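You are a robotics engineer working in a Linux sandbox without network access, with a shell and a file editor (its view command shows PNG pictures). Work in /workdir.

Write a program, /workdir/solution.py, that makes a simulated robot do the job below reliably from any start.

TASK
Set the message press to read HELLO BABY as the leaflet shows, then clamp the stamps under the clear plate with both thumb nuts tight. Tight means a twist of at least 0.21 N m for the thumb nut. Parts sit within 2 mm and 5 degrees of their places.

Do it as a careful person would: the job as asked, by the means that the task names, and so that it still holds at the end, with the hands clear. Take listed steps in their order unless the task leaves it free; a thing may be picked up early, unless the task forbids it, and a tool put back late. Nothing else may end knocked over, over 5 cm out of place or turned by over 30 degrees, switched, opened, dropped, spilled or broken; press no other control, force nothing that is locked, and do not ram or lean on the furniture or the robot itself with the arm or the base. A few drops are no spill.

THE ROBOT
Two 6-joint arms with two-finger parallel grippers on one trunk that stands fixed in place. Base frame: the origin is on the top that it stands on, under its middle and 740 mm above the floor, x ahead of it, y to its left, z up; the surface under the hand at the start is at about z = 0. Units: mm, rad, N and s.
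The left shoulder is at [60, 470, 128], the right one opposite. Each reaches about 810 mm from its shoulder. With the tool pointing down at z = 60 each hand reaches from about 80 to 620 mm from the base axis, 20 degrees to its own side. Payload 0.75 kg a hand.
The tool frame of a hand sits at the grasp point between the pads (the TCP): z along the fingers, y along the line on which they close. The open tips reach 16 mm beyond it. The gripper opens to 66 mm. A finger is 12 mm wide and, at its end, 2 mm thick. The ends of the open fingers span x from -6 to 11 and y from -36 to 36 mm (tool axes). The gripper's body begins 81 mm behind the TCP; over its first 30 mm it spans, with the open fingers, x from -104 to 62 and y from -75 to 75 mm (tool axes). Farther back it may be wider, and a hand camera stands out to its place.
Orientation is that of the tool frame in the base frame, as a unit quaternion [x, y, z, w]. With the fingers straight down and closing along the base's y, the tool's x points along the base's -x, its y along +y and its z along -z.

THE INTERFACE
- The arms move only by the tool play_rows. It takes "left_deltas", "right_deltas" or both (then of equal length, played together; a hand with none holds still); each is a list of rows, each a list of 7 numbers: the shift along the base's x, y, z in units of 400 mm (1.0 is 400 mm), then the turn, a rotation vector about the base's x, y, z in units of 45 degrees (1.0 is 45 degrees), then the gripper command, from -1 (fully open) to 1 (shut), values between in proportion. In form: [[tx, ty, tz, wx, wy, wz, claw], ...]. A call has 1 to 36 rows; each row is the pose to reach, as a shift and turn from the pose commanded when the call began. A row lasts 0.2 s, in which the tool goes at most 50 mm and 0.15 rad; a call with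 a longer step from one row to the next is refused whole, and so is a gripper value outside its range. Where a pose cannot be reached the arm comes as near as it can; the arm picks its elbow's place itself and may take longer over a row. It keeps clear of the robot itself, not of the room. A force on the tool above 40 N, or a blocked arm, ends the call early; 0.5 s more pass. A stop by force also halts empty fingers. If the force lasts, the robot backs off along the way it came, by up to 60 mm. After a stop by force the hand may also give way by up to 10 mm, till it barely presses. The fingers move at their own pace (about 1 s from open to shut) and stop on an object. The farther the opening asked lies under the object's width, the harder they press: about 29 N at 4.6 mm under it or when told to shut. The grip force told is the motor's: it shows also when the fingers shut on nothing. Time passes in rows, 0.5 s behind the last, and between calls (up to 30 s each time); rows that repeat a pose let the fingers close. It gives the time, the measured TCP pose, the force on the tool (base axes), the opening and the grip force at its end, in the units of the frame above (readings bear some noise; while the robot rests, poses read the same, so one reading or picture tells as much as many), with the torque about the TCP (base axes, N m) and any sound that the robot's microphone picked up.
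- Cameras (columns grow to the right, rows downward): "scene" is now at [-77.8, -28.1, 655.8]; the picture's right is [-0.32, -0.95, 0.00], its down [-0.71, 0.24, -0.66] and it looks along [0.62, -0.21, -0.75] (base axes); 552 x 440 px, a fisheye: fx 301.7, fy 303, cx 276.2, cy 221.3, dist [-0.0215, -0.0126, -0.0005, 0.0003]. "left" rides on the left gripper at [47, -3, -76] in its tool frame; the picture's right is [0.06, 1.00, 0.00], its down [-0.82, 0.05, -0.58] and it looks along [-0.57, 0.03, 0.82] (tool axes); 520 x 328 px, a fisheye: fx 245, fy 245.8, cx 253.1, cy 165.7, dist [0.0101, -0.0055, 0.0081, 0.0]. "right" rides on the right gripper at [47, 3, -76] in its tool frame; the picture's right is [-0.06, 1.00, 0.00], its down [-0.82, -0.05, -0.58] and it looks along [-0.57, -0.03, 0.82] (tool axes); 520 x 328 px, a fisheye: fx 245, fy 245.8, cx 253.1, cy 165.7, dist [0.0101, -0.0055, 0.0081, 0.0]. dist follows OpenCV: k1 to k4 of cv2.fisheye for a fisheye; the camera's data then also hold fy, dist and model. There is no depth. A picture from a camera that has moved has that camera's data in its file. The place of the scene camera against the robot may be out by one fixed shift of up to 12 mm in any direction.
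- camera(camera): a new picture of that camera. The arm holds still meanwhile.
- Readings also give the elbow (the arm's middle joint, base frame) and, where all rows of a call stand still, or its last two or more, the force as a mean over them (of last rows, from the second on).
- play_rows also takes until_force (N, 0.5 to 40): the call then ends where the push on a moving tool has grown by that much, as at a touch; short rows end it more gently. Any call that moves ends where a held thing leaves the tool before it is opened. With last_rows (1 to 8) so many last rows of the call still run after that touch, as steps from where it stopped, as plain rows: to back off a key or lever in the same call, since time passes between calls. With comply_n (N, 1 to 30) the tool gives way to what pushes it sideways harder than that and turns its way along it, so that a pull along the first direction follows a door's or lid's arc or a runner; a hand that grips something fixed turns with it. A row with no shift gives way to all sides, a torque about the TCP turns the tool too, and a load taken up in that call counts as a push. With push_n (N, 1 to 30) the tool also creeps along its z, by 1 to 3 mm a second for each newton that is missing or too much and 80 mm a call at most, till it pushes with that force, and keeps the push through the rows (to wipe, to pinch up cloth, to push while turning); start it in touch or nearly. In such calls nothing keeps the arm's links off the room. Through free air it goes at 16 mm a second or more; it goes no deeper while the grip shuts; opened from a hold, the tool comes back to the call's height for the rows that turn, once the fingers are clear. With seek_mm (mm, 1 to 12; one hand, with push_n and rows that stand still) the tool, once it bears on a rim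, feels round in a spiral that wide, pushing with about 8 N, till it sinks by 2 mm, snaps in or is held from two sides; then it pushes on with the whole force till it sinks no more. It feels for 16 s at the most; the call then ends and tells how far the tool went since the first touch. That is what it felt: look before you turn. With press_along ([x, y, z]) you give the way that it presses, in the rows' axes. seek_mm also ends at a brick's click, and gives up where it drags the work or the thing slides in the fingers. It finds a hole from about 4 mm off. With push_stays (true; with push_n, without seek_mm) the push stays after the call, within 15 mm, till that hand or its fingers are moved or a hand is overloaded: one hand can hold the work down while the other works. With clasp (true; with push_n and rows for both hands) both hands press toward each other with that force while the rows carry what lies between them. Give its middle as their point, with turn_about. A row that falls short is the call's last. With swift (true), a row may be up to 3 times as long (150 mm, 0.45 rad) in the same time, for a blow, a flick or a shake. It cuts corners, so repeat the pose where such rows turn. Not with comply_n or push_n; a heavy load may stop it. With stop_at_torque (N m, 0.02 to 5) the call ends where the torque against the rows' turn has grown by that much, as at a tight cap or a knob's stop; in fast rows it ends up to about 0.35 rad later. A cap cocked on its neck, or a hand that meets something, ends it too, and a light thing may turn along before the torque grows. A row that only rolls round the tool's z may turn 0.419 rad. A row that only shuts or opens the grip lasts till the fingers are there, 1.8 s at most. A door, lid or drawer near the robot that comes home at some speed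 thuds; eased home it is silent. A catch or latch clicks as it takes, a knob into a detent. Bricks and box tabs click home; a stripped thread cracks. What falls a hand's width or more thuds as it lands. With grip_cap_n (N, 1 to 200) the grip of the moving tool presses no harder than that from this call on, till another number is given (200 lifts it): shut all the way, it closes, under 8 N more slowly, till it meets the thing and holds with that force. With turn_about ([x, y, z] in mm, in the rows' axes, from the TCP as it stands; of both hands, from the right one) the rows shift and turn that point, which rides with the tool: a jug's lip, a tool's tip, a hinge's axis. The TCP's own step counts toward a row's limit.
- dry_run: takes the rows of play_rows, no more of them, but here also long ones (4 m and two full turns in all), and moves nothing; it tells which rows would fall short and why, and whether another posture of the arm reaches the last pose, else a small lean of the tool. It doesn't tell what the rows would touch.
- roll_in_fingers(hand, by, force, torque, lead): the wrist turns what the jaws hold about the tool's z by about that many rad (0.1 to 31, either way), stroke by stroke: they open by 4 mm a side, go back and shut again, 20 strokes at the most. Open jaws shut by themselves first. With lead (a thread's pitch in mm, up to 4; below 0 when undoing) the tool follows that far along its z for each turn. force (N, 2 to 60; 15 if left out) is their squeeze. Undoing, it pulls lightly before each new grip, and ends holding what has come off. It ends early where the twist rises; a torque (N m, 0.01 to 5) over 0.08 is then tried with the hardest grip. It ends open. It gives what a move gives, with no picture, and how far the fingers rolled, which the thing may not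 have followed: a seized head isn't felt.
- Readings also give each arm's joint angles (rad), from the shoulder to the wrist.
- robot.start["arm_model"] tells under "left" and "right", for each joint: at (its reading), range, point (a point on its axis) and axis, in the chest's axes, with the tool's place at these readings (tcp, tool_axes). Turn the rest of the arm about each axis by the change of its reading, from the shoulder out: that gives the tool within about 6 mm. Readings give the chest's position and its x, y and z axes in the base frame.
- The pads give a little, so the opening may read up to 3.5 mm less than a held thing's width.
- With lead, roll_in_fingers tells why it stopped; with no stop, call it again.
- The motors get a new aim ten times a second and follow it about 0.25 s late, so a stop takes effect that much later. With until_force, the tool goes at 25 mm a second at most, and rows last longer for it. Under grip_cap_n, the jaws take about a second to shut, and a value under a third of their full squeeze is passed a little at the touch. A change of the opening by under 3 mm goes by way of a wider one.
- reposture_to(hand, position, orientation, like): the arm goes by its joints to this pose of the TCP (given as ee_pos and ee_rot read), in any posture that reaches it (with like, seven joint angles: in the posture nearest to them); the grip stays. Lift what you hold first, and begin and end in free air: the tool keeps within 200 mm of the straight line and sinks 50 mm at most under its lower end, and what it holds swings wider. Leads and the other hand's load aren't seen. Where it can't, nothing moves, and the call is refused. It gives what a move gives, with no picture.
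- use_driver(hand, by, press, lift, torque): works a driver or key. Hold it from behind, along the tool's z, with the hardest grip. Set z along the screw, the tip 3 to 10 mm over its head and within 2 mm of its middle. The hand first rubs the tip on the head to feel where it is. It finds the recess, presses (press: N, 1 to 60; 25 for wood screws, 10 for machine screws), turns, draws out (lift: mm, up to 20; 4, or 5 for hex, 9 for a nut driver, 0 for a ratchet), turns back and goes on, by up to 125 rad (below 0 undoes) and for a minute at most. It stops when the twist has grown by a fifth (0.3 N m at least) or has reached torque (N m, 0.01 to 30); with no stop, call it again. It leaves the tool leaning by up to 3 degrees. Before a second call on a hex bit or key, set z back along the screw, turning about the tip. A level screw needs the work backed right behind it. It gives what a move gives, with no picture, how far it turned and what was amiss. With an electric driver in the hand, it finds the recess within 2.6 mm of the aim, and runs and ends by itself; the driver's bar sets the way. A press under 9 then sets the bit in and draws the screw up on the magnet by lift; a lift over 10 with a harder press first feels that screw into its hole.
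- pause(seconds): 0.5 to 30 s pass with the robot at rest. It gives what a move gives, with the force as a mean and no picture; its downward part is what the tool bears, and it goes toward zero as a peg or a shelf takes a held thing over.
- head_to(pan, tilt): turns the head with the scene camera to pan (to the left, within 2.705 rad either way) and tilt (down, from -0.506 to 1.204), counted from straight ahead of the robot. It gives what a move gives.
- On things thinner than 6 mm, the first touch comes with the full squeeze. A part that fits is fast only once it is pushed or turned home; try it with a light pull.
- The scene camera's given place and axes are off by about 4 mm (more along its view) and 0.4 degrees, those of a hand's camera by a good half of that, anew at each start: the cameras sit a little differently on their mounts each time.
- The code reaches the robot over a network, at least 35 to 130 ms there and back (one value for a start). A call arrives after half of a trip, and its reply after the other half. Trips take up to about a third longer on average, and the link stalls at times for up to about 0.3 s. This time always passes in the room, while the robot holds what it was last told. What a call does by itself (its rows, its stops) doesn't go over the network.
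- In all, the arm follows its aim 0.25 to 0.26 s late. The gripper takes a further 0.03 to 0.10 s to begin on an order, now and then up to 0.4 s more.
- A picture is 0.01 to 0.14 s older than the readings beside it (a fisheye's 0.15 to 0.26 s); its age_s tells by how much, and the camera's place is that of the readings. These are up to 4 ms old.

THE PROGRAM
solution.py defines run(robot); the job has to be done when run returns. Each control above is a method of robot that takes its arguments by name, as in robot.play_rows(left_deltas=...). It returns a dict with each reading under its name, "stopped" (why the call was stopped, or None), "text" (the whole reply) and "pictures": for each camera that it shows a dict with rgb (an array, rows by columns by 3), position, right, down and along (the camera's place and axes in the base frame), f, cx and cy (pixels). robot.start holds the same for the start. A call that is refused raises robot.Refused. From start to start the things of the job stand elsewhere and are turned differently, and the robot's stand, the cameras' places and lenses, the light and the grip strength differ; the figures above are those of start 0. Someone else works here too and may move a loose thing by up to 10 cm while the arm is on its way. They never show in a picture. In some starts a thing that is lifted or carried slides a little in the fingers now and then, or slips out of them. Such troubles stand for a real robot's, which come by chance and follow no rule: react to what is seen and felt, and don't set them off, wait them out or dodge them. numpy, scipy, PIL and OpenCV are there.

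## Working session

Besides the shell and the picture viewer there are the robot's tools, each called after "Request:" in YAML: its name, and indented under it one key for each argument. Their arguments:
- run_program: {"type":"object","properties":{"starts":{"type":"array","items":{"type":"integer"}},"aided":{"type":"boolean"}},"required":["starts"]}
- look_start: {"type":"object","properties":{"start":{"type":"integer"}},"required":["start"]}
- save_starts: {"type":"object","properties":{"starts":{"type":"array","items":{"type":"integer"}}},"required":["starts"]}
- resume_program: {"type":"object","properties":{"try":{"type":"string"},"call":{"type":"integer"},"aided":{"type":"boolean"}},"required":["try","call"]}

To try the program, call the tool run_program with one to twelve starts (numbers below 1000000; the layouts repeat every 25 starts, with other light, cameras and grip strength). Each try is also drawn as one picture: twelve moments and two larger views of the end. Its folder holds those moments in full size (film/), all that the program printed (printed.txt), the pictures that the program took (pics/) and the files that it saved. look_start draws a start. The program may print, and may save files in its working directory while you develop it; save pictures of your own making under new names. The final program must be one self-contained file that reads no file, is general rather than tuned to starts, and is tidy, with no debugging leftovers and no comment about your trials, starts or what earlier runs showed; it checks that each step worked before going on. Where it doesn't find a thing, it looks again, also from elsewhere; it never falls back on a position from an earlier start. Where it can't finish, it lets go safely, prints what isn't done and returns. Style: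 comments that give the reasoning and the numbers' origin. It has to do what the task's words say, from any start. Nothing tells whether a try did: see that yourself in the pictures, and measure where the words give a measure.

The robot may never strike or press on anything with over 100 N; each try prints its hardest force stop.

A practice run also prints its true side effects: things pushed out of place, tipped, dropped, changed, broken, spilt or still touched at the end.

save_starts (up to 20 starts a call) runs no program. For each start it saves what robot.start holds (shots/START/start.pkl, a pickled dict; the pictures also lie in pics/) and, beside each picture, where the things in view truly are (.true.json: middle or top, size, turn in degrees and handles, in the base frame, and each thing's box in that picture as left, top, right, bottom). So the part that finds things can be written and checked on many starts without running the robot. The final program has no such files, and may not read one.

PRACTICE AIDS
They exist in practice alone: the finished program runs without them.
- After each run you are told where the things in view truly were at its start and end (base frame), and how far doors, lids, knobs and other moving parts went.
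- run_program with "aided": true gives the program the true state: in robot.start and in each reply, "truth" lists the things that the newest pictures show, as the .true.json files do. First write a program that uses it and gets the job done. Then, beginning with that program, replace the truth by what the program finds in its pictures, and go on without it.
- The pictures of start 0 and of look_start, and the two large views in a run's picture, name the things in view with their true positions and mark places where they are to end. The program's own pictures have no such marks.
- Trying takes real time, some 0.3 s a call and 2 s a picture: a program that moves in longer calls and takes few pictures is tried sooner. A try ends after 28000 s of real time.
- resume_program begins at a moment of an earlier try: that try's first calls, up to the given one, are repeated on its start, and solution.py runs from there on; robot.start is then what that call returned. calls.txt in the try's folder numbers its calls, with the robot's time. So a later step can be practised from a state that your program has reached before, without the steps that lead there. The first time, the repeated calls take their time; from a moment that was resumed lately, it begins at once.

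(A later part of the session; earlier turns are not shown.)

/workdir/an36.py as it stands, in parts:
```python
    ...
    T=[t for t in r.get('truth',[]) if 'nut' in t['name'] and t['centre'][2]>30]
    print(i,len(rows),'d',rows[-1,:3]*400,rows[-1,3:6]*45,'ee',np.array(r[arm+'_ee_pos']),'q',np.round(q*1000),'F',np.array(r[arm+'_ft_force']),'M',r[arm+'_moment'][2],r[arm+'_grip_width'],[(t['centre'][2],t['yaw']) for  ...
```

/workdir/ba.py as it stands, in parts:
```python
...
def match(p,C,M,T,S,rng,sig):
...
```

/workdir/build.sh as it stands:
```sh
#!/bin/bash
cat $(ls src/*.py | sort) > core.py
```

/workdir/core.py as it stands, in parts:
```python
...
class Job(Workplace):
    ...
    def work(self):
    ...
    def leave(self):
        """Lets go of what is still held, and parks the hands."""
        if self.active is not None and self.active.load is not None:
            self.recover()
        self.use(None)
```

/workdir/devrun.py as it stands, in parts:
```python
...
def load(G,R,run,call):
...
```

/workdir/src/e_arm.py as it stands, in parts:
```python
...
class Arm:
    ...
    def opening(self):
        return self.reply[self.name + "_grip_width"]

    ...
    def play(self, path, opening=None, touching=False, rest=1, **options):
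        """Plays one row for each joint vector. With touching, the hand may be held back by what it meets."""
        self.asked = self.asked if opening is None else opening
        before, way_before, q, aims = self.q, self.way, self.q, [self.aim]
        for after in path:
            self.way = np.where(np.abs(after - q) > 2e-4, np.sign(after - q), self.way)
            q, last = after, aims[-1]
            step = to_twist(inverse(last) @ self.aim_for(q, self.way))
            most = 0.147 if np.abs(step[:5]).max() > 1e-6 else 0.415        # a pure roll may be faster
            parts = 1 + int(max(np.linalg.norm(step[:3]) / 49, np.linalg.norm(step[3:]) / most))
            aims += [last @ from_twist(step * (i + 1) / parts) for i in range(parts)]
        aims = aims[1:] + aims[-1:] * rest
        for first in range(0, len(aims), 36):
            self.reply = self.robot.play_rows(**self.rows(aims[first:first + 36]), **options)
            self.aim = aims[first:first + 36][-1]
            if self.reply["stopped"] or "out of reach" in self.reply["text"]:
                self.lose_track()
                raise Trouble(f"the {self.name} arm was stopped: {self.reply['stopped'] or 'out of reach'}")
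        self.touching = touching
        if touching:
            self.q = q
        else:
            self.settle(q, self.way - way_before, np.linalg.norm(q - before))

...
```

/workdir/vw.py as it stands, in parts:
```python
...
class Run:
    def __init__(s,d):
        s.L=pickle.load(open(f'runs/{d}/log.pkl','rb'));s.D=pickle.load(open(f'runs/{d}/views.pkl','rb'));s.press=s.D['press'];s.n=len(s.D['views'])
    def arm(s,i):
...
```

Request:
run_program:
  starts: [25,29,30,33,34,35,36,37,42,39,40,41]
  aided: true

```text
start 25: the program ran to its end; ended at 966 s after 574 calls; force stops 0; side effects: none; picture: runs/016_start25/film.png
truly, at the start (base frame, mm): letter b stamp middle [380.0, 38.0, 11.0], turned -23.0 degrees; letter o stamp middle [370.0, -45.0, 12.0], turned -19.0 degrees; letter y stamp middle [420.0, -79.0, 11.0], turned 75.0 degrees; letter l stamp middle [80.0, 79.0, 11.0], turned -13.0 degrees; letter a stamp middle [478.0, 152.0, 11.0], turned 36.0 degrees; letter e stamp middle [463.0, -173.0, 11.0], turned 138.0 degrees; letter l stamp middle [386.0, -210.0, 11.0], turned 56.0 degrees; letter h stamp middle [203.0, -487.0, 11.0], turned -114.0 degrees; letter b stamp middle [179.0, -151.0, 11.0], turned 93.0 degrees; clamp plate middle [250.0, 292.0, 18.0], turned -10.0 degrees; thumb nut middle [427.0, -324.0, 8.0], turned -52.0 degrees; thumb nut middle [470.0, -422.0, 8.0], turned 123.0 degrees; press frame middle [295.0, -130.0, 28.0], turned -90.0 degrees; letter f stamp middle [258.0, 57.0, 15.0], turned -90.0 degrees; letter r stamp middle [312.0, -317.0, 15.0], turned -90.0 degrees; leaflet middle [640.0, -170.0, 133.0], turned -85.0 degrees
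truly, at the end (base frame, mm): letter b stamp middle [272.0, -142.0, 22.0], turned -90.0 degrees; letter o stamp middle [316.0, -181.0, 22.0], turned 90.0 degrees; letter y stamp middle [272.0, -168.0, 22.0], turned -90.0 degrees; letter l stamp middle [316.0, -129.0, 22.0], turned -90.0 degrees; letter a stamp middle [273.0, -117.0, 22.0], turned -90.0 degrees; letter e stamp middle [317.0, -104.0, 22.0], turned -90.0 degrees; letter l stamp middle [316.0, -155.0, 22.0], turned -90.0 degrees; letter h stamp middle [316.0, -78.0, 22.0], turned -90.0 degrees; letter b stamp middle [272.0, -91.0, 22.0], turned -90.0 degrees; clamp plate middle [294.0, -130.0, 51.0], turned -90.0 degrees; thumb nut middle [294.0, -46.0, 46.0], turned -42.0 degrees; thumb nut middle [294.0, -214.0, 46.0], turned 139.0 degrees; letter v stamp middle [258.0, -365.0, 15.0], turned -90.0 degrees; letter r stamp middle [312.0, -317.0, 15.0], turned -90.0 degrees; press frame middle [294.0, -130.0, 28.0], turned -90.0 degrees
the nut at y = 84 withstands 0.32 N m
the nut at y = -84 withstands 0.38 N m
the nut at y = -84 withstands 0.47 N m
the nut at y = 84 withstands 0.44 N m
DONE

start 29: the program ran to its end; ended at 893 s after 490 calls; force stops 0; side effects: none; picture: runs/016_start29/film.png
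truly, at the start (base frame, mm): letter b stamp middle [423.0, -48.0, 11.0], turned -116.0 degrees; letter o stamp middle [416.0, -172.0, 11.0], turned 34.0 degrees; letter y stamp middle [75.0, 70.0, 11.0], turned -4.0 degrees; letter l stamp middle [252.0, 216.0, 11.0], turned -156.0 degrees; letter a stamp middle [483.0, 33.0, 11.0], turned -13.0 degrees; letter e stamp middle [283.0, 10.0, 11.0], turned -139.0 degrees; letter l stamp middle [487.0, -229.0, 11.0], turned -123.0 degrees; letter h stamp middle [128.0, -204.0, 11.0], turned 60.0 degrees; letter b stamp middle [234.0, -487.0, 11.0], turned -151.0 degrees; clamp plate middle [405.0, 119.0, 18.0], turned -85.0 degrees; thumb nut middle [497.0, -86.0, 8.0], turned -93.0 degrees; thumb nut middle [194.0, -288.0, 8.0], turned -105.0 degrees; press frame middle [295.0, -130.0, 28.0], turned -90.0 degrees; letter f stamp middle [258.0, 57.0, 15.0], turned -90.0 degrees; letter r stamp middle [312.0, -317.0, 15.0], turned -90.0 degrees; letter v stamp middle [258.0, -365.0, 15.0], turned -90.0 degrees
truly, at the end (base frame, mm): letter b stamp middle [273.0, -91.0, 22.0], turned -91.0 degrees; letter o stamp middle [316.0, -181.0, 22.0], turned 90.0 degrees; letter y stamp middle [272.0, -168.0, 22.0], turned -90.0 degrees; letter l stamp middle [317.0, -155.0, 22.0], turned -90.0 degrees; letter a stamp middle [273.0, -117.0, 22.0], turned -90.0 degrees; letter e stamp middle [317.0, -104.0, 22.0], turned -90.0 degrees; letter l stamp middle [317.0, -130.0, 22.0], turned -91.0 degrees; letter h stamp middle [318.0, -79.0, 22.0], turned 90.0 degrees; letter b stamp middle [273.0, -143.0, 22.0], turned -90.0 degrees; clamp plate middle [295.0, -130.0, 51.0], turned -91.0 degrees; thumb nut middle [294.0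, -214.0, 46.0], turned 96.0 degrees; thumb nut middle [295.0, -46.0, 46.0], turned -173.0 degrees; letter v stamp middle [258.0, -365.0, 15.0], turned -90.0 degrees; letter r stamp middle [312.0, -317.0, 15.0], turned -90.0 degrees; press frame middle [295.0, -130.0, 28.0], turned -90.0 degrees
the nut at y = 84 withstands 0.44 N m
the nut at y = -84 withstands 0.44 N m
the nut at y = -84 withstands 0.41 N m
the nut at y = 84 withstands 0.46 N m
DONE

start 30: the program ran to its end; ended at 907 s after 451 calls; force stops 0; side effects: none; picture: runs/016_start30/film.png
truly, at the start (base frame, mm): letter b stamp middle [1.0, 284.0, 11.0], turned -5.0 degrees; letter o stamp middle [119.0, 344.0, 11.0], turned 42.0 degrees; letter y stamp middle [249.0, 399.0, 11.0], turned 118.0 degrees; letter l stamp middle [294.0, 345.0, 11.0], turned 98.0 degrees; letter a stamp middle [316.0, -51.0, 11.0], turned 61.0 degrees; letter e stamp middle [307.0, -234.0, 11.0], turned 175.0 degrees; letter l stamp middle [201.0, -122.0, 11.0], turned 120.0 degrees; letter h stamp middle [405.0, -90.0, 11.0], turned -39.0 degrees; letter b stamp middle [3.0, -177.0, 11.0], turned -25.0 degrees; clamp plate middle [316.0, 184.0, 18.0], turned -90.0 degrees; thumb nut middle [79.0, -16.0, 8.0], turned -171.0 degrees; thumb nut middle [287.0, -175.0, 8.0], turned -142.0 degrees; letter v stamp middle [158.0, -215.0, 15.0], turned -90.0 degrees; letter r stamp middle [212.0, -167.0, 15.0], turned -90.0 degrees; letter f stamp middle [158.0, 207.0, 15.0], turned -90.0 degrees
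truly, at the end (base frame, mm): letter b stamp middle [173.0, 58.0, 22.0], turned -90.0 degrees; letter o stamp middle [216.0, -31.0, 22.0], turned 90.0 degrees; letter y stamp middle [173.0, -19.0, 22.0], turned -90.0 degrees; letter l stamp middle [217.0, 20.0, 22.0], turned -91.0 degrees; letter a stamp middle [173.0, 33.0, 22.0], turned -91.0 degrees; letter e stamp middle [217.0, 45.0, 22.0], turned -90.0 degrees; letter l stamp middle [217.0, -6.0, 22.0], turned -90.0 degrees; letter h stamp middle [217.0, 71.0, 22.0], turned -90.0 degrees; letter b stamp middle [173.0, 7.0, 22.0], turned -90.0 degrees; clamp plate middle [195.0, 21.0, 51.0], turned -90.0 degrees; thumb nut middle [195.0, -64.0, 46.0], turned -178.0 degrees; thumb nut middle [196.0, 104.0, 46.0], turned -135.0 degrees; letter v stamp middle [158.0, -215.0, 15.0], turned -90.0 degrees; letter f stamp middle [158.0, 207.0, 15.0], turned -90.0 degrees; letter r stamp middle [212.0, -167.0, 15.0], turned -90.0 degrees
the nut at y = 84 withstands 0.39 N m
the nut at y = -84 withstands 0.41 N m
the nut at y = -84 withstands 0.40 N m
the nut at y = 84 withstands 0.47 N m
DONE

start 33: the program ran to its end; ended at 773 s after 419 calls; force stops 0; side effects: none; picture: runs/016_start33/film.png
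truly, at the start (base frame, mm): letter b stamp middle [376.0, 34.0, 11.0], turned -67.0 degrees; letter o stamp middle [15.0, 157.0, 11.0], turned 27.0 degrees; letter y stamp middle [342.0, 2.0, 11.0], turned 140.0 degrees; letter l stamp middle [54.0, 84.0, 11.0], turned -152.0 degrees; letter a stamp middle [133.0, 143.0, 11.0], turned -67.0 degrees; letter e stamp middle [136.0, -274.0, 11.0], turned -125.0 degrees; letter l stamp middle [41.0, -220.0, 11.0], turned 59.0 degrees; letter h stamp middle [137.0, -337.0, 11.0], turned -93.0 degrees; letter b stamp middle [342.0, -235.0, 11.0], turned -78.0 degrees; clamp plate middle [396.0, 185.0, 18.0], turned -90.0 degrees; thumb nut middle [393.0, -407.0, 8.0], turned -101.0 degrees; thumb nut middle [273.0, -428.0, 8.0], turned 151.0 degrees; press frame middle [245.0, -80.0, 28.0], turned -90.0 degrees; letter f stamp middle [208.0, 107.0, 15.0], turned -90.0 degrees; letter r stamp middle [262.0, -267.0, 15.0], turned -90.0 degrees; leaflet middle [568.0, -149.0, 133.0], turned -96.0 degrees
truly, at the end (base frame, mm): letter b stamp middle [223.0, -93.0, 22.0], turned -90.0 degrees; letter o stamp middle [266.0, -132.0, 22.0], turned -90.0 degrees; letter y stamp middle [223.0, -119.0, 22.0], turned -91.0 degrees; letter l stamp middle [267.0, -106.0, 22.0], turned -90.0 degrees; letter a stamp middle [223.0, -67.0, 22.0], turned -90.0 degrees; letter e stamp middle [267.0, -55.0, 22.0], turned -90.0 degrees; letter l stamp middle [267.0, -81.0, 22.0], turned -90.0 degrees; letter h stamp middle [267.0, -29.0, 22.0], turned -90.0 degrees; letter b stamp middle [223.0, -42.0, 22.0], turned -90.0 degrees; clamp plate middle [245.0, -81.0, 51.0], turned 90.0 degrees; thumb nut middle [244.0, -164.0, 46.0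], turned -173.0 degrees; thumb nut middle [246.0, 4.0, 46.0], turned 138.0 degrees; letter v stamp middle [208.0, -315.0, 15.0], turned -90.0 degrees; letter r stamp middle [262.0, -267.0, 15.0], turned -90.0 degrees; letter f stamp middle [208.0, 107.0, 15.0], turned -90.0 degrees; leaflet middle [568.0, -149.0, 133.0], turned -96.0 degrees
the plate is no longer where it was
the nut at y = 84 withstands 0.45 N m
the right arm was stopped: stopped in row 10 (right hand): the torque grew by the amount asked; the commanded pose is now the measured one
the nut at y = -84 withstands 0.43 N m
the nut at y = -84 withstands 0.49 N m
the nut at y = 84 withstands 0.47 N m
DONE

start 34: the program ran to its end; ended at 818 s after 418 calls; force stops 0; side effects: none; picture: runs/016_start34/film.png
truly, at the start (base frame, mm): letter b stamp middle [24.0, 211.0, 11.0], turned -158.0 degrees; letter o stamp middle [126.0, 341.0, 11.0], turned 73.0 degrees; letter y stamp middle [342.0, 72.0, 11.0], turned 22.0 degrees; letter l stamp middle [376.0, -44.0, 11.0], turned 104.0 degrees; letter a stamp middle [327.0, -3.0, 11.0], turned 59.0 degrees; letter e stamp middle [420.0, 70.0, 11.0], turned 134.0 degrees; letter l stamp middle [410.0, -132.0, 11.0], turned 116.0 degrees; letter h stamp middle [386.0, -309.0, 11.0], turned 99.0 degrees; letter b stamp middle [346.0, -118.0, 11.0], turned 127.0 degrees; clamp plate middle [368.0, 312.0, 18.0], turned -58.0 degrees; thumb nut middle [485.0, -241.0, 8.0], turned 135.0 degrees; thumb nut middle [357.0, -208.0, 8.0], turned -90.0 degrees; press frame middle [245.0, -30.0, 28.0], turned -90.0 degrees; letter f stamp middle [208.0, 157.0, 15.0], turned -90.0 degrees; letter r stamp middle [262.0, -217.0, 15.0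], turned -90.0 degrees; leaflet middle [588.0, 26.0, 133.0], turned -95.0 degrees
truly, at the end (base frame, mm): letter b stamp middle [223.0, 9.0, 22.0], turned -90.0 degrees; letter o stamp middle [267.0, -81.0, 22.0], turned -90.0 degrees; letter y stamp middle [223.0, -68.0, 22.0], turned -90.0 degrees; letter l stamp middle [267.0, -55.0, 22.0], turned -90.0 degrees; letter a stamp middle [223.0, -17.0, 22.0], turned -90.0 degrees; letter e stamp middle [267.0, -4.0, 22.0], turned -90.0 degrees; letter l stamp middle [267.0, -30.0, 22.0], turned -90.0 degrees; letter h stamp middle [267.0, 22.0, 22.0], turned 90.0 degrees; letter b stamp middle [223.0, -43.0, 22.0], turned -90.0 degrees; clamp plate middle [244.0, -29.0, 51.0], turned -90.0 degrees; thumb nut middle [244.0, -114.0, 46.0], turned 55.0 degrees; thumb nut middle [246.0, 54.0, 46.0], turned -173.0 degrees; letter v stamp middle [208.0, -265.0, 15.0], turned -90.0 degrees; letter r stamp middle [262.0, -217.0, 15.0], turned -90.0 degrees; letter f stamp middle [208.0, 157.0, 15.0], turned -90.0 degrees
the stamp B is no longer where it was
the nut at y = 84 withstands 0.40 N m
the nut at y = -84 withstands 0.39 N m
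the nut at y = -84 withstands 0.39 N m
the nut at y = 84 withstands 0.49 N m
DONE

start 35: the program ran to its end; ended at 1120 s after 629 calls; force stops 0; side effects: none; picture: runs/016_start35/film.png
truly, at the start (base frame, mm): letter b stamp middle [117.0, 183.0, 11.0], turned -124.0 degrees; letter o stamp middle [122.0, -84.0, 11.0], turned 154.0 degrees; letter y stamp middle [284.0, 257.0, 11.0], turned -166.0 degrees; letter l stamp middle [181.0, 13.0, 11.0], turned -55.0 degrees; letter a stamp middle [345.0, -188.0, 11.0], turned -126.0 degrees; letter e stamp middle [346.0, -383.0, 11.0], turned 31.0 degrees; letter l stamp middle [422.0, -259.0, 11.0], turned 43.0 degrees; letter h stamp middle [340.0, -307.0, 11.0], turned 72.0 degrees; letter b stamp middle [424.0, -471.0, 11.0], turned -145.0 degrees; clamp plate middle [409.0, 35.0, 18.0], turned -108.0 degrees; thumb nut middle [477.0, -360.0, 8.0], turned 68.0 degrees; thumb nut middle [114.0, -285.0, 8.0], turned -78.0 degrees; letter r stamp middle [262.0, -317.0, 15.0], turned -90.0 degrees; letter f stamp middle [208.0, 57.0, 15.0], turned -90.0 degrees; press frame middle [245.0, -130.0, 28.0], turned -90.0 degrees; letter v stamp middle [208.0, -365.0, 15.0], turned -90.0 degrees
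truly, at the end (base frame, mm): letter b stamp middle [223.0, -143.0, 22.0], turned -90.0 degrees; letter o stamp middle [267.0, -182.0, 22.0], turned -90.0 degrees; letter y stamp middle [223.0, -169.0, 22.0], turned -90.0 degrees; letter l stamp middle [267.0, -156.0, 22.0], turned -91.0 degrees; letter a stamp middle [223.0, -117.0, 22.0], turned -90.0 degrees; letter e stamp middle [267.0, -105.0, 22.0], turned -90.0 degrees; letter l stamp middle [267.0, -130.0, 22.0], turned -90.0 degrees; letter h stamp middle [267.0, -79.0, 22.0], turned 90.0 degrees; letter b stamp middle [223.0, -92.0, 22.0], turned -91.0 degrees; clamp plate middle [245.0, -130.0, 51.0], turned 90.0 degrees; thumb nut middle [244.0, -214.0, 46.0], turned 6.0 degrees; thumb nut middle [245.0, -46.0, 46.0], turned -173.0 degrees; letter v stamp middle [208.0, -365.0, 15.0], turned -90.0 degrees; letter r stamp middle [262.0, -317.0, 15.0], turned -90.0 degrees; press frame middle [245.0, -130.0, 28.0], turned -90.0 degrees
the stamp is no longer where it was
the fingers met something above the stamp L
the fingers find no room at the stamp H
the nut at y = 84 withstands 0.43 N m
the nut at y = -84 withstands 0.42 N m
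the nut at y = -84 withstands 0.40 N m
the nut at y = 84 withstands 0.39 N m
DONE

start 36: the program ran to its end; ended at 891 s after 464 calls; force stops 0; side effects: none; picture: runs/016_start36/film.png
truly, at the start (base frame, mm): letter b stamp middle [331.0, 77.0, 11.0], turned -16.0 degrees; letter o stamp middle [417.0, 150.0, 11.0], turned 101.0 degrees; letter y stamp middle [185.0, 383.0, 11.0], turned 21.0 degrees; letter l stamp middle [202.0, 163.0, 11.0], turned 49.0 degrees; letter a stamp middle [308.0, -31.0, 11.0], turned -52.0 degrees; letter e stamp middle [331.0, -143.0, 11.0], turned -119.0 degrees; letter l stamp middle [154.0, -366.0, 11.0], turned -130.0 degrees; letter h stamp middle [285.0, -292.0, 11.0], turned -27.0 degrees; letter b stamp middle [6.0, -271.0, 11.0], turned -156.0 degrees; clamp plate middle [393.0, 357.0, 18.0], turned -28.0 degrees; thumb nut middle [395.0, -278.0, 8.0], turned -69.0 degrees; thumb nut middle [396.0, -218.0, 8.0], turned -38.0 degrees; letter r stamp middle [212.0, -167.0, 15.0], turned -90.0 degrees; leaflet middle [550.0, -79.0, 133.0], turned -90.0 degrees; press frame middle [195.0, 20.0, 28.0], turned -90.0 degrees; letter v stamp middle [158.0, -215.0, 15.0], turned -90.0 degrees
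truly, at the end (base frame, mm): letter b stamp middle [173.0, 58.0, 22.0], turned -90.0 degrees; letter o stamp middle [217.0, -32.0, 22.0], turned 90.0 degrees; letter y stamp middle [173.0, -18.0, 22.0], turned -90.0 degrees; letter l stamp middle [217.0, -6.0, 22.0], turned -91.0 degrees; letter a stamp middle [173.0, 33.0, 22.0], turned -90.0 degrees; letter e stamp middle [217.0, 45.0, 22.0], turned -91.0 degrees; letter l stamp middle [217.0, 19.0, 22.0], turned -90.0 degrees; letter h stamp middle [218.0, 71.0, 22.0], turned -90.0 degrees; letter b stamp middle [173.0, 7.0, 22.0], turned -90.0 degrees; clamp plate middle [195.0, 19.0, 51.0], turned -90.0 degrees; thumb nut middle [195.0, 104.0, 46.0], turned -129.0 degrees; thumb nut middle [194.0, -64.0, 46.0], turned -40.0 degrees; letter v stamp middle [158.0, -215.0, 15.0], turned -90.0 degrees; letter f stamp middle [158.0, 207.0, 15.0], turned -90.0 degrees; letter r stamp middle [212.0, -167.0, 15.0], turned -90.0 degrees
the right arm does not reach [219.  33.  61.]
the left arm was stopped: out of reach
the nut is no longer where it was
the nut at y = 84 withstands 0.39 N m
the nut at y = -84 withstands 0.45 N m
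the nut at y = -84 withstands 0.43 N m
the nut at y = 84 withstands 0.41 N m
DONE

start 37: the program ran to its end; ended at 855 s after 459 calls; force stops 0; side effects: none; picture: runs/016_start37/film.png
truly, at the start (base frame, mm): letter b stamp middle [169.0, 235.0, 11.0], turned 3.0 degrees; letter o stamp middle [258.0, 105.0, 15.0], turned -90.0 degrees; letter y stamp middle [148.0, 95.0, 11.0], turned 122.0 degrees; letter l stamp middle [440.0, 60.0, 11.0], turned -95.0 degrees; letter a stamp middle [400.0, -218.0, 11.0], turned 158.0 degrees; letter e stamp middle [372.0, -454.0, 11.0], turned 6.0 degrees; letter l stamp middle [326.0, -272.0, 11.0], turned -58.0 degrees; letter h stamp middle [387.0, -346.0, 11.0], turned 67.0 degrees; letter b stamp middle [179.0, -326.0, 11.0], turned -171.0 degrees; clamp plate middle [398.0, 196.0, 18.0], turned 98.0 degrees; thumb nut middle [122.0, -150.0, 8.0], turned 91.0 degrees; thumb nut middle [450.0, -43.0, 8.0], turned -73.0 degrees; press frame middle [295.0, -130.0, 28.0], turned -90.0 degrees; letter f stamp middle [258.0, 57.0, 15.0], turned -90.0 degrees; letter r stamp middle [312.0, -317.0, 15.0], turned -90.0 degrees; leaflet middle [632.0, -55.0, 133.0], turned -89.0 degrees
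truly, at the end (base frame, mm): letter b stamp middle [272.0, -142.0, 22.0], turned -90.0 degrees; letter o stamp middle [317.0, -181.0, 22.0], turned -90.0 degrees; letter y stamp middle [272.0, -168.0, 22.0], turned -90.0 degrees; letter l stamp middle [317.0, -155.0, 22.0], turned -90.0 degrees; letter a stamp middle [273.0, -117.0, 22.0], turned -90.0 degrees; letter e stamp middle [317.0, -104.0, 22.0], turned -90.0 degrees; letter l stamp middle [317.0, -130.0, 22.0], turned -90.0 degrees; letter h stamp middle [317.0, -79.0, 22.0], turned 90.0 degrees; letter b stamp middle [273.0, -91.0, 22.0], turned -90.0 degrees; clamp plate middle [295.0, -129.0, 51.0], turned 89.0 degrees; thumb nut middle [295.0, -46.0, 46.0], turned 99.0 degrees; thumb nut middle [294.0, -214.0, 46.0], turned 140.0 degrees; letter v stamp middle [258.0, -365.0, 15.0], turned -90.0 degrees; letter r stamp middle [312.0, -317.0, 15.0], turned -90.0 degrees; press frame middle [295.0, -130.0, 28.0], turned -90.0 degrees
the nut at y = 84 withstands 0.41 N m
the nut at y = -84 withstands 0.41 N m
the nut at y = -84 withstands 0.39 N m
the nut at y = 84 withstands 0.43 N m
DONE

start 42: the program ran to its end; ended at 964 s after 505 calls; force stops 0; side effects: none; picture: runs/016_start42/film.png
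truly, at the start (base frame, mm): letter b stamp middle [419.0, 132.0, 11.0], turned 147.0 degrees; letter o stamp middle [218.0, 155.0, 12.0], turned 142.0 degrees; letter y stamp middle [75.0, 98.0, 11.0], turned 113.0 degrees; letter l stamp middle [162.0, 253.0, 11.0], turned -56.0 degrees; letter a stamp middle [383.0, -19.0, 11.0], turned 54.0 degrees; letter e stamp middle [431.0, 22.0, 11.0], turned -30.0 degrees; letter l stamp middle [367.0, -139.0, 11.0], turned -164.0 degrees; letter h stamp middle [75.0, -295.0, 11.0], turned 129.0 degrees; letter b stamp middle [56.0, -169.0, 11.0], turned -118.0 degrees; clamp plate middle [367.0, 294.0, 18.0], turned -90.0 degrees; thumb nut middle [309.0, -158.0, 8.0], turned 59.0 degrees; thumb nut middle [423.0, -290.0, 8.0], turned -161.0 degrees; press frame middle [245.0, 20.0, 28.0], turned -90.0 degrees; letter r stamp middle [262.0, -167.0, 15.0], turned -90.0 degrees; leaflet middle [568.0, -3.0, 133.0], turned -89.0 degrees; letter v stamp middle [208.0, -215.0, 15.0], turned -90.0 degrees
truly, at the end (base frame, mm): letter b stamp middle [223.0, 58.0, 22.0], turned -90.0 degrees; letter o stamp middle [267.0, -32.0, 22.0], turned -90.0 degrees; letter y stamp middle [223.0, -18.0, 22.0], turned -90.0 degrees; letter l stamp middle [267.0, -6.0, 22.0], turned -90.0 degrees; letter a stamp middle [223.0, 33.0, 22.0], turned -91.0 degrees; letter e stamp middle [267.0, 45.0, 22.0], turned -90.0 degrees; letter l stamp middle [267.0, 20.0, 22.0], turned -90.0 degrees; letter h stamp middle [267.0, 71.0, 22.0], turned -90.0 degrees; letter b stamp middle [223.0, 7.0, 22.0], turned -90.0 degrees; clamp plate middle [245.0, 19.0, 51.0], turned -91.0 degrees; thumb nut middle [246.0, 104.0, 46.0], turned -84.0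 degrees; thumb nut middle [244.0, -64.0, 46.0], turned -86.0 degrees; letter v stamp middle [208.0, -215.0, 15.0], turned -90.0 degrees; letter f stamp middle [208.0, 207.0, 15.0], turned -90.0 degrees; letter r stamp middle [262.0, -167.0, 15.0], turned -90.0 degrees
the left arm does not reach [271. -29.  59.]
the nut at y = 84 withstands 0.42 N m
the nut at y = -84 withstands 0.45 N m
the nut at y = -84 withstands 0.46 N m
the nut at y = 84 withstands 0.41 N m
DONE

start 39: the program ran to its end; ended at 858 s after 476 calls; force stops 0; side effects: none; picture: runs/016_start39/film.png
truly, at the start (base frame, mm): letter b stamp middle [462.0, 43.0, 11.0], turned -115.0 degrees; letter o stamp middle [383.0, 104.0, 11.0], turned 125.0 degrees; letter y stamp middle [355.0, 36.0, 11.0], turned -46.0 degrees; letter l stamp middle [420.0, -131.0, 11.0], turned -113.0 degrees; letter a stamp middle [442.0, -58.0, 11.0], turned 111.0 degrees; letter e stamp middle [475.0, -381.0, 11.0], turned -59.0 degrees; letter l stamp middle [140.0, -259.0, 11.0], turned 129.0 degrees; letter h stamp middle [475.0, -130.0, 11.0], turned 89.0 degrees; letter b stamp middle [374.0, -92.0, 11.0], turned -165.0 degrees; clamp plate middle [220.0, 237.0, 18.0], turned -159.0 degrees; thumb nut middle [476.0, -450.0, 8.0], turned 2.0 degrees; thumb nut middle [405.0, -503.0, 8.0], turned -130.0 degrees; letter f stamp middle [258.0, 57.0, 15.0], turned -90.0 degrees; press frame middle [295.0, -130.0, 28.0], turned -90.0 degrees; letter r stamp middle [312.0, -317.0, 15.0], turned -90.0 degrees; letter v stamp middle [258.0, -365.0, 15.0], turned -90.0 degrees
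truly, at the end (base frame, mm): letter b stamp middle [273.0, -143.0, 22.0], turned -90.0 degrees; letter o stamp middle [316.0, -181.0, 22.0], turned 90.0 degrees; letter y stamp middle [272.0, -168.0, 22.0], turned -90.0 degrees; letter l stamp middle [317.0, -130.0, 22.0], turned -90.0 degrees; letter a stamp middle [273.0, -117.0, 22.0], turned -90.0 degrees; letter e stamp middle [317.0, -105.0, 22.0], turned -90.0 degrees; letter l stamp middle [317.0, -156.0, 22.0], turned -90.0 degrees; letter h stamp middle [317.0, -79.0, 22.0], turned 90.0 degrees; letter b stamp middle [273.0, -92.0, 22.0], turned -90.0 degrees; clamp plate middle [295.0, -131.0, 51.0], turned 89.0 degrees; thumb nut middle [295.0, -46.0, 46.0], turned 97.0 degrees; thumb nut middle [294.0, -214.0, 46.0], turned -40.0 degrees; letter v stamp middle [258.0, -365.0, 15.0], turned -90.0 degrees; letter r stamp middle [312.0, -317.0, 15.0], turned -90.0 degrees; press frame middle [295.0, -130.0, 28.0], turned -90.0 degrees
the nut at y = 84 withstands 0.46 N m
the nut at y = -84 withstands 0.39 N m
the nut at y = -84 withstands 0.50 N m
the nut at y = 84 withstands 0.44 N m
DONE

start 40: the program ran to its end; ended at 879 s after 445 calls; force stops 0; side effects: none; picture: runs/016_start40/film.png
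truly, at the start (base frame, mm): letter b stamp middle [432.0, -14.0, 11.0], turned 167.0 degrees; letter o stamp middle [176.0, 64.0, 11.0], turned -51.0 degrees; letter y stamp middle [172.0, 119.0, 11.0], turned -148.0 degrees; letter l stamp middle [428.0, 85.0, 11.0], turned 171.0 degrees; letter a stamp middle [429.0, -83.0, 11.0], turned -46.0 degrees; letter e stamp middle [405.0, -488.0, 11.0], turned 116.0 degrees; letter l stamp middle [440.0, -217.0, 11.0], turned 5.0 degrees; letter h stamp middle [373.0, -250.0, 11.0], turned -167.0 degrees; letter b stamp middle [136.0, -316.0, 11.0], turned -114.0 degrees; clamp plate middle [372.0, 234.0, 18.0], turned -5.0 degrees; thumb nut middle [480.0, 42.0, 8.0], turned -174.0 degrees; thumb nut middle [86.0, -163.0, 8.0], turned 76.0 degrees; press frame middle [295.0, -130.0, 28.0], turned -90.0 degrees; letter r stamp middle [312.0, -317.0, 15.0], turned -90.0 degrees; letter f stamp middle [258.0, 57.0, 15.0], turned -90.0 degrees; letter v stamp middle [258.0, -365.0, 15.0], turned -90.0 degrees
truly, at the end (base frame, mm): letter b stamp middle [273.0, -143.0, 22.0], turned -90.0 degrees; letter o stamp middle [316.0, -182.0, 22.0], turned -90.0 degrees; letter y stamp middle [273.0, -169.0, 22.0], turned -90.0 degrees; letter l stamp middle [317.0, -156.0, 22.0], turned -90.0 degrees; letter a stamp middle [273.0, -118.0, 22.0], turned -90.0 degrees; letter e stamp middle [317.0, -105.0, 22.0], turned -90.0 degrees; letter l stamp middle [317.0, -131.0, 22.0], turned -90.0 degrees; letter h stamp middle [317.0, -79.0, 22.0], turned -90.0 degrees; letter b stamp middle [273.0, -92.0, 22.0], turned -90.0 degrees; clamp plate middle [295.0, -131.0, 51.0], turned -91.0 degrees; thumb nut middle [294.0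, -214.0, 46.0], turned -174.0 degrees; thumb nut middle [295.0, -46.0, 46.0], turned 5.0 degrees; letter v stamp middle [258.0, -365.0, 15.0], turned -90.0 degrees; letter r stamp middle [312.0, -317.0, 15.0], turned -90.0 degrees; press frame middle [295.0, -130.0, 28.0], turned -90.0 degrees
the nut at y = 84 withstands 0.41 N m
the nut at y = -84 withstands 0.47 N m
the nut at y = -84 withstands 0.48 N m
the nut at y = 84 withstands 0.42 N m
DONE

start 41: the program ran to its end; ended at 1002 s after 456 calls; force stops 0; side effects: none; picture: runs/016_start41/film.png
truly, at the start (base frame, mm): letter b stamp middle [30.0, 149.0, 11.0], turned -79.0 degrees; letter o stamp middle [-37.0, 373.0, 11.0], turned -78.0 degrees; letter y stamp middle [260.0, 442.0, 11.0], turned -65.0 degrees; letter l stamp middle [338.0, 144.0, 11.0], turned 74.0 degrees; letter a stamp middle [55.0, 213.0, 11.0], turned 166.0 degrees; letter e stamp middle [80.0, -100.0, 11.0], turned -21.0 degrees; letter l stamp middle [353.0, -106.0, 11.0], turned -82.0 degrees; letter h stamp middle [96.0, 0.0, 11.0], turned 120.0 degrees; letter b stamp middle [333.0, -233.0, 11.0], turned -129.0 degrees; clamp plate middle [310.0, 303.0, 18.0], turned -75.0 degrees; thumb nut middle [425.0, -175.0, 8.0], turned -86.0 degrees; thumb nut middle [284.0, -111.0, 8.0], turned 133.0 degrees; press frame middle [195.0, 70.0, 28.0], turned -90.0 degrees; letter r stamp middle [212.0, -117.0, 15.0], turned -90.0 degrees; leaflet middle [510.0, 78.0, 133.0], turned -96.0 degrees; letter v stamp middle [158.0, -165.0, 15.0], turned -90.0 degrees
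truly, at the end (base frame, mm): letter b stamp middle [173.0, 109.0, 22.0], turned -90.0 degrees; letter o stamp middle [217.0, 19.0, 22.0], turned -90.0 degrees; letter y stamp middle [173.0, 32.0, 22.0], turned -90.0 degrees; letter l stamp middle [217.0, 70.0, 22.0], turned -90.0 degrees; letter a stamp middle [173.0, 83.0, 22.0], turned -90.0 degrees; letter e stamp middle [217.0, 96.0, 22.0], turned -90.0 degrees; letter l stamp middle [217.0, 45.0, 22.0], turned -90.0 degrees; letter h stamp middle [217.0, 122.0, 22.0], turned 90.0 degrees; letter b stamp middle [173.0, 57.0, 22.0], turned -91.0 degrees; clamp plate middle [195.0, 70.0, 51.0], turned -91.0 degrees; thumb nut middle [194.0, -14.0, 46.0], turned 48.0 degrees; thumb nut middle [196.0, 154.0, 46.0], turned 48.0 degrees; letter f stamp middle [158.0, 257.0, 15.0], turned -90.0 degrees; letter v stamp middle [158.0, -165.0, 15.0], turned -90.0 degrees; letter r stamp middle [212.0, -117.0, 15.0], turned -90.0 degrees
the stamp H is no longer where it was
the left arm was stopped: out of reach
the left arm was stopped: out of reach
the left arm was stopped: out of reach
the left arm was stopped: out of reach
the left arm was stopped: out of reach
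the left arm was stopped: out of reach
the nut at y = 84 withstands 0.48 N m
the nut at y = -84 withstands 0.46 N m
the nut at y = -84 withstands 0.45 N m
the nut at y = 84 withstands 0.49 N m
DONE
```

```bash
cd /workdir; cat > z_head.txt <<'E'
"""Sets the message press to HELLO BABY and clamps the stamps with the clear plate and both thumb nuts.

The scene camera gives a rough map of the table. Each arm then learns its own errors from pictures of the press,
and every grasp and every insertion is aimed by fitting outline models to a fresh picture of the hand's camera.
"""
E
cat > z_run.py <<'E'


def run(robot):
    job = Job(robot)
    try:
        job.work()
        print("The press reads HELLO BABY and both nuts are tight.")
    except Unfinished as reason:
        print("Not done:", reason)
    job.leave()
E
cat > final.sh <<'E'
#!/bin/bash
cd /workdir; ./build.sh
cat z_head.txt core.py z_run.py | grep -v '# DEV$' > solution.py
python -c "import ast;ast.parse(open('solution.py').read())"; grep -nE "note\(|checkpoint|devrun" solution.py; wc -l solution.py
E
chmod +x final.sh; ./final.sh
for r in runs/016*; do echo == $r; grep -E "TROUBLE" $r/notes.txt | cut -c1-120; grep "insert" $r/notes.txt | awk '{print $5}' | sort | uniq -c | awk '{printf "%s:%s ",$2,$1}'; echo; grep " load " $r/notes.txt | tr -d '[]' | awk '{m=0; for(i=7;i<=9;i++){a=$i<0?-$i:$i; if(a>2.5)m=1}; for(i=10;i<=12;i++){a=$i<0?-$i:$i; if(a>45)m=1}; if(m||($5<0.5&&$6<0.5))print}'; done
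```

```text
1928 solution.py
== runs/016_start25
0:16 1:4 2:3 3:2 
c158 v61 t276   load 0.78 0.91 -0.32 -0.76  1.17 86.68 12.41  4.52 25.0
c253 v96 t441   load 0.87 0.88 -0.02 -0.2  -5.27 -7.42  8.55 22.64 26.9
c266 v99 t462   load 0.66 0.66  2.69 -0.31 -2.59 -6.63 -6.47 -0.51 27.0
== runs/016_start29
0:16 1:2 2:2 3:2 4:2 
c94 v38 t176   load 0.65 0.73  0.12 -1.64  2.58 -7.18  0.05 -1.51 24.6
c117 v44 t224   load 0.33 0.78  0.11  2.97  4.49 21.85 -4.99  2.7  24.6
c159 v60 t292   load 0.75 0.77 -0.12 -1.88  2.71 -5.39  5.12 -5.88 24.7
== runs/016_start30
0:16 1:4 
c103 v42 t185   load 0.5 0.7  0.09 -2.19 -3.86 -9.   -9.87 -8.63 24.9
c129 v51 t231   load 0.7 0.88   2.26   0.09   0.07  -0.25 -82.79  15.31 20.6
c131 v52 t235   load 0.55 0.85  -3.16   0.01  -0.47   3.52 169.11  -3.26 20.6
c168 v64 t291   load 0.59 0.79   0.06  -0.13   5.77 -14.04   3.34  11.15 25.0
== runs/016_start33
[c220 v82 t381] TROUBLE the plate is no longer where it was
[c391 v114 t721] TROUBLE the right arm was stopped: stopped in row 10 (right hand): the torque grew by the amount asked;
0:14 1:1 
c136 v52 t237   load 0.83 0.85  0.   -1.31  2.96  4.65 -4.64  0.75 24.5
== runs/016_start34
[c179 v71 t319] TROUBLE the stamp B is no longer where it was
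0:15 1:4 2:1 
== runs/016_start35
[c125 v49 t222] TROUBLE the stamp is no longer where it was
[c167 v63 t337] TROUBLE the fingers met something above the stamp L
[c315 v119 t568] TROUBLE the fingers find no room at the stamp H
0:19 1:7 2:2 3:2 4:2 
c115 v47 t204   load 0.7 0.72 -0.08  2.75 -0.68  3.36 11.66 -5.38 24.6
c149 v58 t301   load 0.49 0.6   -0.3     0.88    0.36 -105.85    1.6    -2.9  25.0
c174 v65 t346   load 0.48 0.76  -0.63   5.71  -2.71 327.89  39.33  30.19 25.8
== runs/016_start36
[c92 v37 t163] TROUBLE the right arm does not reach [219.  33.  61.]
[c184 v69 t300] TROUBLE the left arm was stopped: out of reach
[c235 v86 t423] TROUBLE the nut is no longer where it was
0:14 
c92 v37 t163   load 0.74 0.9   0.08   5.43  -2.31 173.03   1.98  -0.97 25.0
c95 v38 t168   load 0.73 0.83    0.05   -3.52    2.73 -155.93    0.18   -9.69 25.0
c123 v47 t212   load 0.49 0.49  -0.09   0.45   0.1  -13.46   3.93   3.04 24.9
== runs/016_start37
0:15 1:4 
c254 v94 t451   load 0.87 0.88 -0.65 -0.39 -2.98  3.78 -4.54 -0.46 25.4
== runs/016_start39
0:15 1:6 2:2 
c117 v48 t197   load 0.76 0.81  0.12 -0.32 -2.52 -3.74  8.4   2.44 24.7
c192 v75 t320   load 0.35 0.81  1.64  0.08  2.93 -0.82 -2.54 -2.19 21.2
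c255 v95 t440   load 0.74 0.73  0.92 -0.29 -4.32 -7.62 -1.73 -0.72 27.0
== runs/016_start40
0:17 1:5 2:1 
c90 v36 t170   load 0.8 0.91  0.07 -0.83 -0.82 56.36 -6.52  3.36 24.8
== runs/016_start41
[c61 v25 t136] TROUBLE the stamp H is no longer where it was
[c139 v52 t264] TROUBLE the left arm was stopped: out of reach
[c142 v52 t276] TROUBLE the left arm was stopped: out of reach
[c145 v52 t285] TROUBLE the left arm was stopped: out of reach
[c148 v52 t297] TROUBLE the left arm was stopped: out of reach
[c151 v52 t307] TROUBLE the left arm was stopped: out of reach
[c154 v52 t318] TROUBLE the left arm was stopped: out of reach
0:14 1:2 
c74 v30 t156   load 0.73 0.83   1.18  -0.05   0.22  -2.17 -91.32  10.65 20.9
c76 v31 t159   load 0.62 0.8  -2.59   0.08  -1.42   3.48 143.7   -1.12 20.9
c100 v38 t194   load 0.71 0.8 -0.02  0.17  5.49 19.43  3.67  0.9  24.7
== runs/016_start42
[c151 v61 t260] TROUBLE the left arm does not reach [271. -29.  59.]
0:23 1:11 2:4 3:2 4:2 5:1 
c79 v31 t163   load 0.65 0.85   0.1   -2.65   5.4  -22.54   8.57  -4.18 24.5
c130 v52 t235   load 0.74 0.8 -0.12  1.44 -0.24 50.61  6.74  9.21 24.8
c151 v61 t260   load 0.33 0.93    0.16   -9.26    1.61 -368.39    0.12    1.95 25.0
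c170 v67 t294   load 0.61 0.74 -0.31  2.15 -2.65 22.69  7.83 -5.83 24.9
c237 v94 t387   load 0.23 0.3 -0.    0.35 -1.11  6.35 -3.4  -1.95 24.9
c239 v95 t395   load 0.3 0.78  0.07 -1.52  7.77 14.26 -6.29 -3.8  24.9
```

```bash
cd /workdir && cat > tr.py <<'E'
"""dev: python tr.py RUN c0 c1 name  - calls with truth + notes"""
import pickle,sys,re,numpy as np
np.set_printoptions(linewidth=220,suppress=True,precision=1)
d,c0,c1,name=sys.argv[1],int(sys.argv[2]),int(sys.argv[3]),sys.argv[4]
L=pickle.load(open(f'runs/{d}/log.pkl','rb'));N={}
for l in open(f'runs/{d}/notes.txt'):
    m=re.match(r'\[c(\d+) (v\S+)',l)
    if m and 'checkpoint' not in l and ' press ' not in l: N.setdefault(int(m[1]),[]).append(m[2]+l[l.index(']')+1:].rstrip()[:170])
for i in range(c0,c1+1):
    n,k,r=L[i]
    T=[(*t['centre'],t['yaw'],t.get('tilt')) for t in r.get('truth',[]) if name in t['name']]
    T=' '.join(str(np.array(t,float).round().astype(int).tolist()) for t in T)
    if n=='play_rows':
        a='left' if 'left_deltas' in k else 'right'
        print(i,a[0],len(k[a+'_deltas']),'ee',np.array(r[a+'_ee_pos']),'F',np.array(r[a+'_ft_force']),r[a+'_grip_width'],T,r['stopped'] or '',r.get('sound') or '')
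    elif n!='camera': print(i,n,k)
    for x in N.get(i,[]): print('      ',x)
E
python tr.py 016_start36 86 104 "letter l"; python tr.py 016_start42 144 160 "letter o"
```

```text
86 r 5 ee [221.3  48.2  72.9] F [ 2.7  4.8 -2.9] 34.3 [202, 163, 11, 49, 0] [154, -366, 11, -130, 0]  
       v35   upright E E 0.97 0.84 1.36
       v35 measure stamp E [-0.18  0.5   0.1  21.38  9.48 -0.58]
       v35 seated? stamp E E [-0.18  0.5   0.1  21.38  9.48 -0.58]
       v35 MOVE stamp L [ 159.25 -361.49    0.12] right 3.28 40.7 True [218.9   25.65]
88 r 15 ee [ 166.4 -364.4   59.4] F [-0.3  1.3  3.6] 41.0 [202, 163, 11, 49, 0] [154, -366, 11, -130, 0]  
       v36   upright L L 0.97 0.72 0.28
       v36 measure stamp L [ 0.2   0.08 -0.01  6.42  3.47 19.6 ]
90 r 5 ee [ 165.4 -365.3   30.4] F [0.5 0.3 3.4] 41.0 [202, 163, 11, 49, 0] [154, -366, 11, -130, 0]  
91 r 2 ee [ 164.8 -365.7   29.9] F [1.8 3.9 2.3] 25.0 [202, 163, 11, 49, 0] [154, -366, 11, -130, 0]  
       v36 gripped stamp L 25.0 -1.14
       v37   load 0.74 0.9 [  0.08   5.43  -2.31 173.03   1.98  -0.97] 25.0
       v37 TROUBLE the right arm does not reach [219.  33.  61.]
93 r 2 ee [ 164.8 -365.7   29.9] F [1.9 4.1 0.7] 25.0 [202, 163, 11, 49, 0] [154, -366, 11, -130, 0]  
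94 r 13 ee [ 164.3 -338.8   53.5] F [0.7 0.5 2.4] 25.0 [202, 163, 11, 49, 0] [154, -346, 34, -91, 9]  
       v38   load 0.73 0.83 [   0.05   -3.52    2.73 -155.93    0.18   -9.69] 25.0
96 r 6 ee [ 163.8 -338.    32.7] F [ 0.5  5.6 -0.7] 25.0 [202, 163, 11, 49, 0] [155, -342, 13, -90, 1]  
       v38   down 1 2.27
97 r 3 ee [ 163.7 -339.5   30.3] F [-4.1 -3.  21.1] 25.0 [202, 163, 11, 49, 0] [155, -343, 11, -90, 1]  
       v38   down 4 2.73
98 r 2 ee [ 164.3 -339.2   31. ] F [-0.9  1.  -3.9] 25.0 [202, 163, 11, 49, 0] [156, -343, 12, -90, 1]  
99 r 2 ee [ 165.1 -337.8   31.7] F [ 1.3  1.8 -3.4] 33.9 [202, 163, 11, 49, 0] [156, -342, 11, -90, 0]  
100 r 5 ee [ 165.  -339.4   64.9] F [ 0.2  0.8 -3.7] 33.9 [202, 163, 11, 49, 0] [156, -342, 11, -90, 0]  
       v38 MOVE stamp L [ 160.42 -339.06   -0.8 ] right 1.84 40.7 True [218.9   25.65]
101 r 7 ee [ 161.7 -344.6   55.4] F [-0.4  0.9  3.4] 41.1 [202, 163, 11, 49, 0] [156, -342, 11, -90, 0]  
       v39   upright L L 0.96 0.86 0.4
       v39 measure stamp L [ 0.85  1.74  0.76 -7.31 -6.08 21.82]
103 r 5 ee [ 162.4 -342.2   29.2] F [ 0.4 -0.4  2.4] 41.1 [202, 163, 11, 49, 0] [156, -342, 11, -90, 0]  
104 r 2 ee [ 162.  -342.7   29.2] F [ 0.6 -0.3  2.2] 25.0 [202, 163, 11, 49, 0] [156, -343, 11, -90, 0]  
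       v39 gripped stamp L 25.0 -1.45
144 l 2 ee [260.  -19.5  41.2] F [-1.7  1.3  2.2] 33.5 [218, 155, 12, 142, 17]  
145 l 5 ee [260.6 -18.2  74.8] F [-0.8 -0.7 -4.9] 33.5 [218, 155, 12, 142, 17]  
       v59   upright L L 0.96 0.75 0.68
       v59 measure stamp L [  0.07  -0.5   -0.55 -12.33  -7.15 -17.35]
       v59 seated? stamp L L [  0.07  -0.5   -0.55 -12.33  -7.15 -17.35]
       v59 MOVE stamp O [218.76 165.21   0.11] left 3.02 40.7 True [270.88 -24.12]
147 l 13 ee [213.  144.8  60.1] F [ 0.  -1.   1.5] 41.0 [218, 155, 12, 142, 17]  
       v60   upright O O 0.94 0.54 0.94
       v60 measure stamp O [-0.33 -0.64  0.78 -0.09  1.6   9.2 ]
149 l 5 ee [214.3 143.9  32.6] F [ 0.  -1.6  2.6] 41.0 [218, 155, 12, 142, 17]  
150 l 2 ee [213.9 145.3  31.5] F [-2.   1.7  2.5] 25.0 [219, 156, 12, 142, 16]  
       v60 gripped stamp O 25.0 -1.14
       v61   load 0.33 0.93 [   0.16   -9.26    1.61 -368.39    0.12    1.95] 25.0
       v61 TROUBLE the left arm does not reach [271. -29.  59.]
152 l 2 ee [213.9 145.4  31.5] F [-1.9  3.3  1.3] 25.0 [219, 156, 12, 142, 16]  
153 l 15 ee [112.4 134.7  47.8] F [ 1.6 -0.4  2.8] 25.0 [117, 153, 33, 89, 6]  
       v62   load 0.79 0.85 [ 0.07  0.15 -0.21  4.15 -1.29  4.21] 25.0
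155 l 5 ee [112.6 134.4  26.4] F [ 1.5 -0.9  6.3] 25.0 [118, 153, 12, 89, 5]  
       v62   down 1 0.51
156 l 3 ee [112.6 134.4  26.4] F [ 0.1 -2.6 12.7] 25.0 [118, 153, 11, 89, 5]  
       v62   down 4 3.02
157 l 2 ee [113.  132.8  27.2] F [ 0.7  1.8 -2.8] 25.0 [118, 151, 12, 89, 5]  
158 l 2 ee [113.  132.3  27.2] F [ 0.5  1.7 -1.7] 33.7 [118, 152, 11, 89, 0]  
159 l 5 ee [112.8 133.4  58.8] F [ 0.4  1.1 -4.3] 33.7 [118, 152, 11, 89, 0]  
       v62 MOVE stamp O [120.81 158.4    0.  ] left 1.18 40.7 True [270.88 -24.12]
160 l 31 ee [111.9 142.   56.8] F [-0.6 -1.2  3.2] 40.9 [118, 152, 11, 89, 0]  
```

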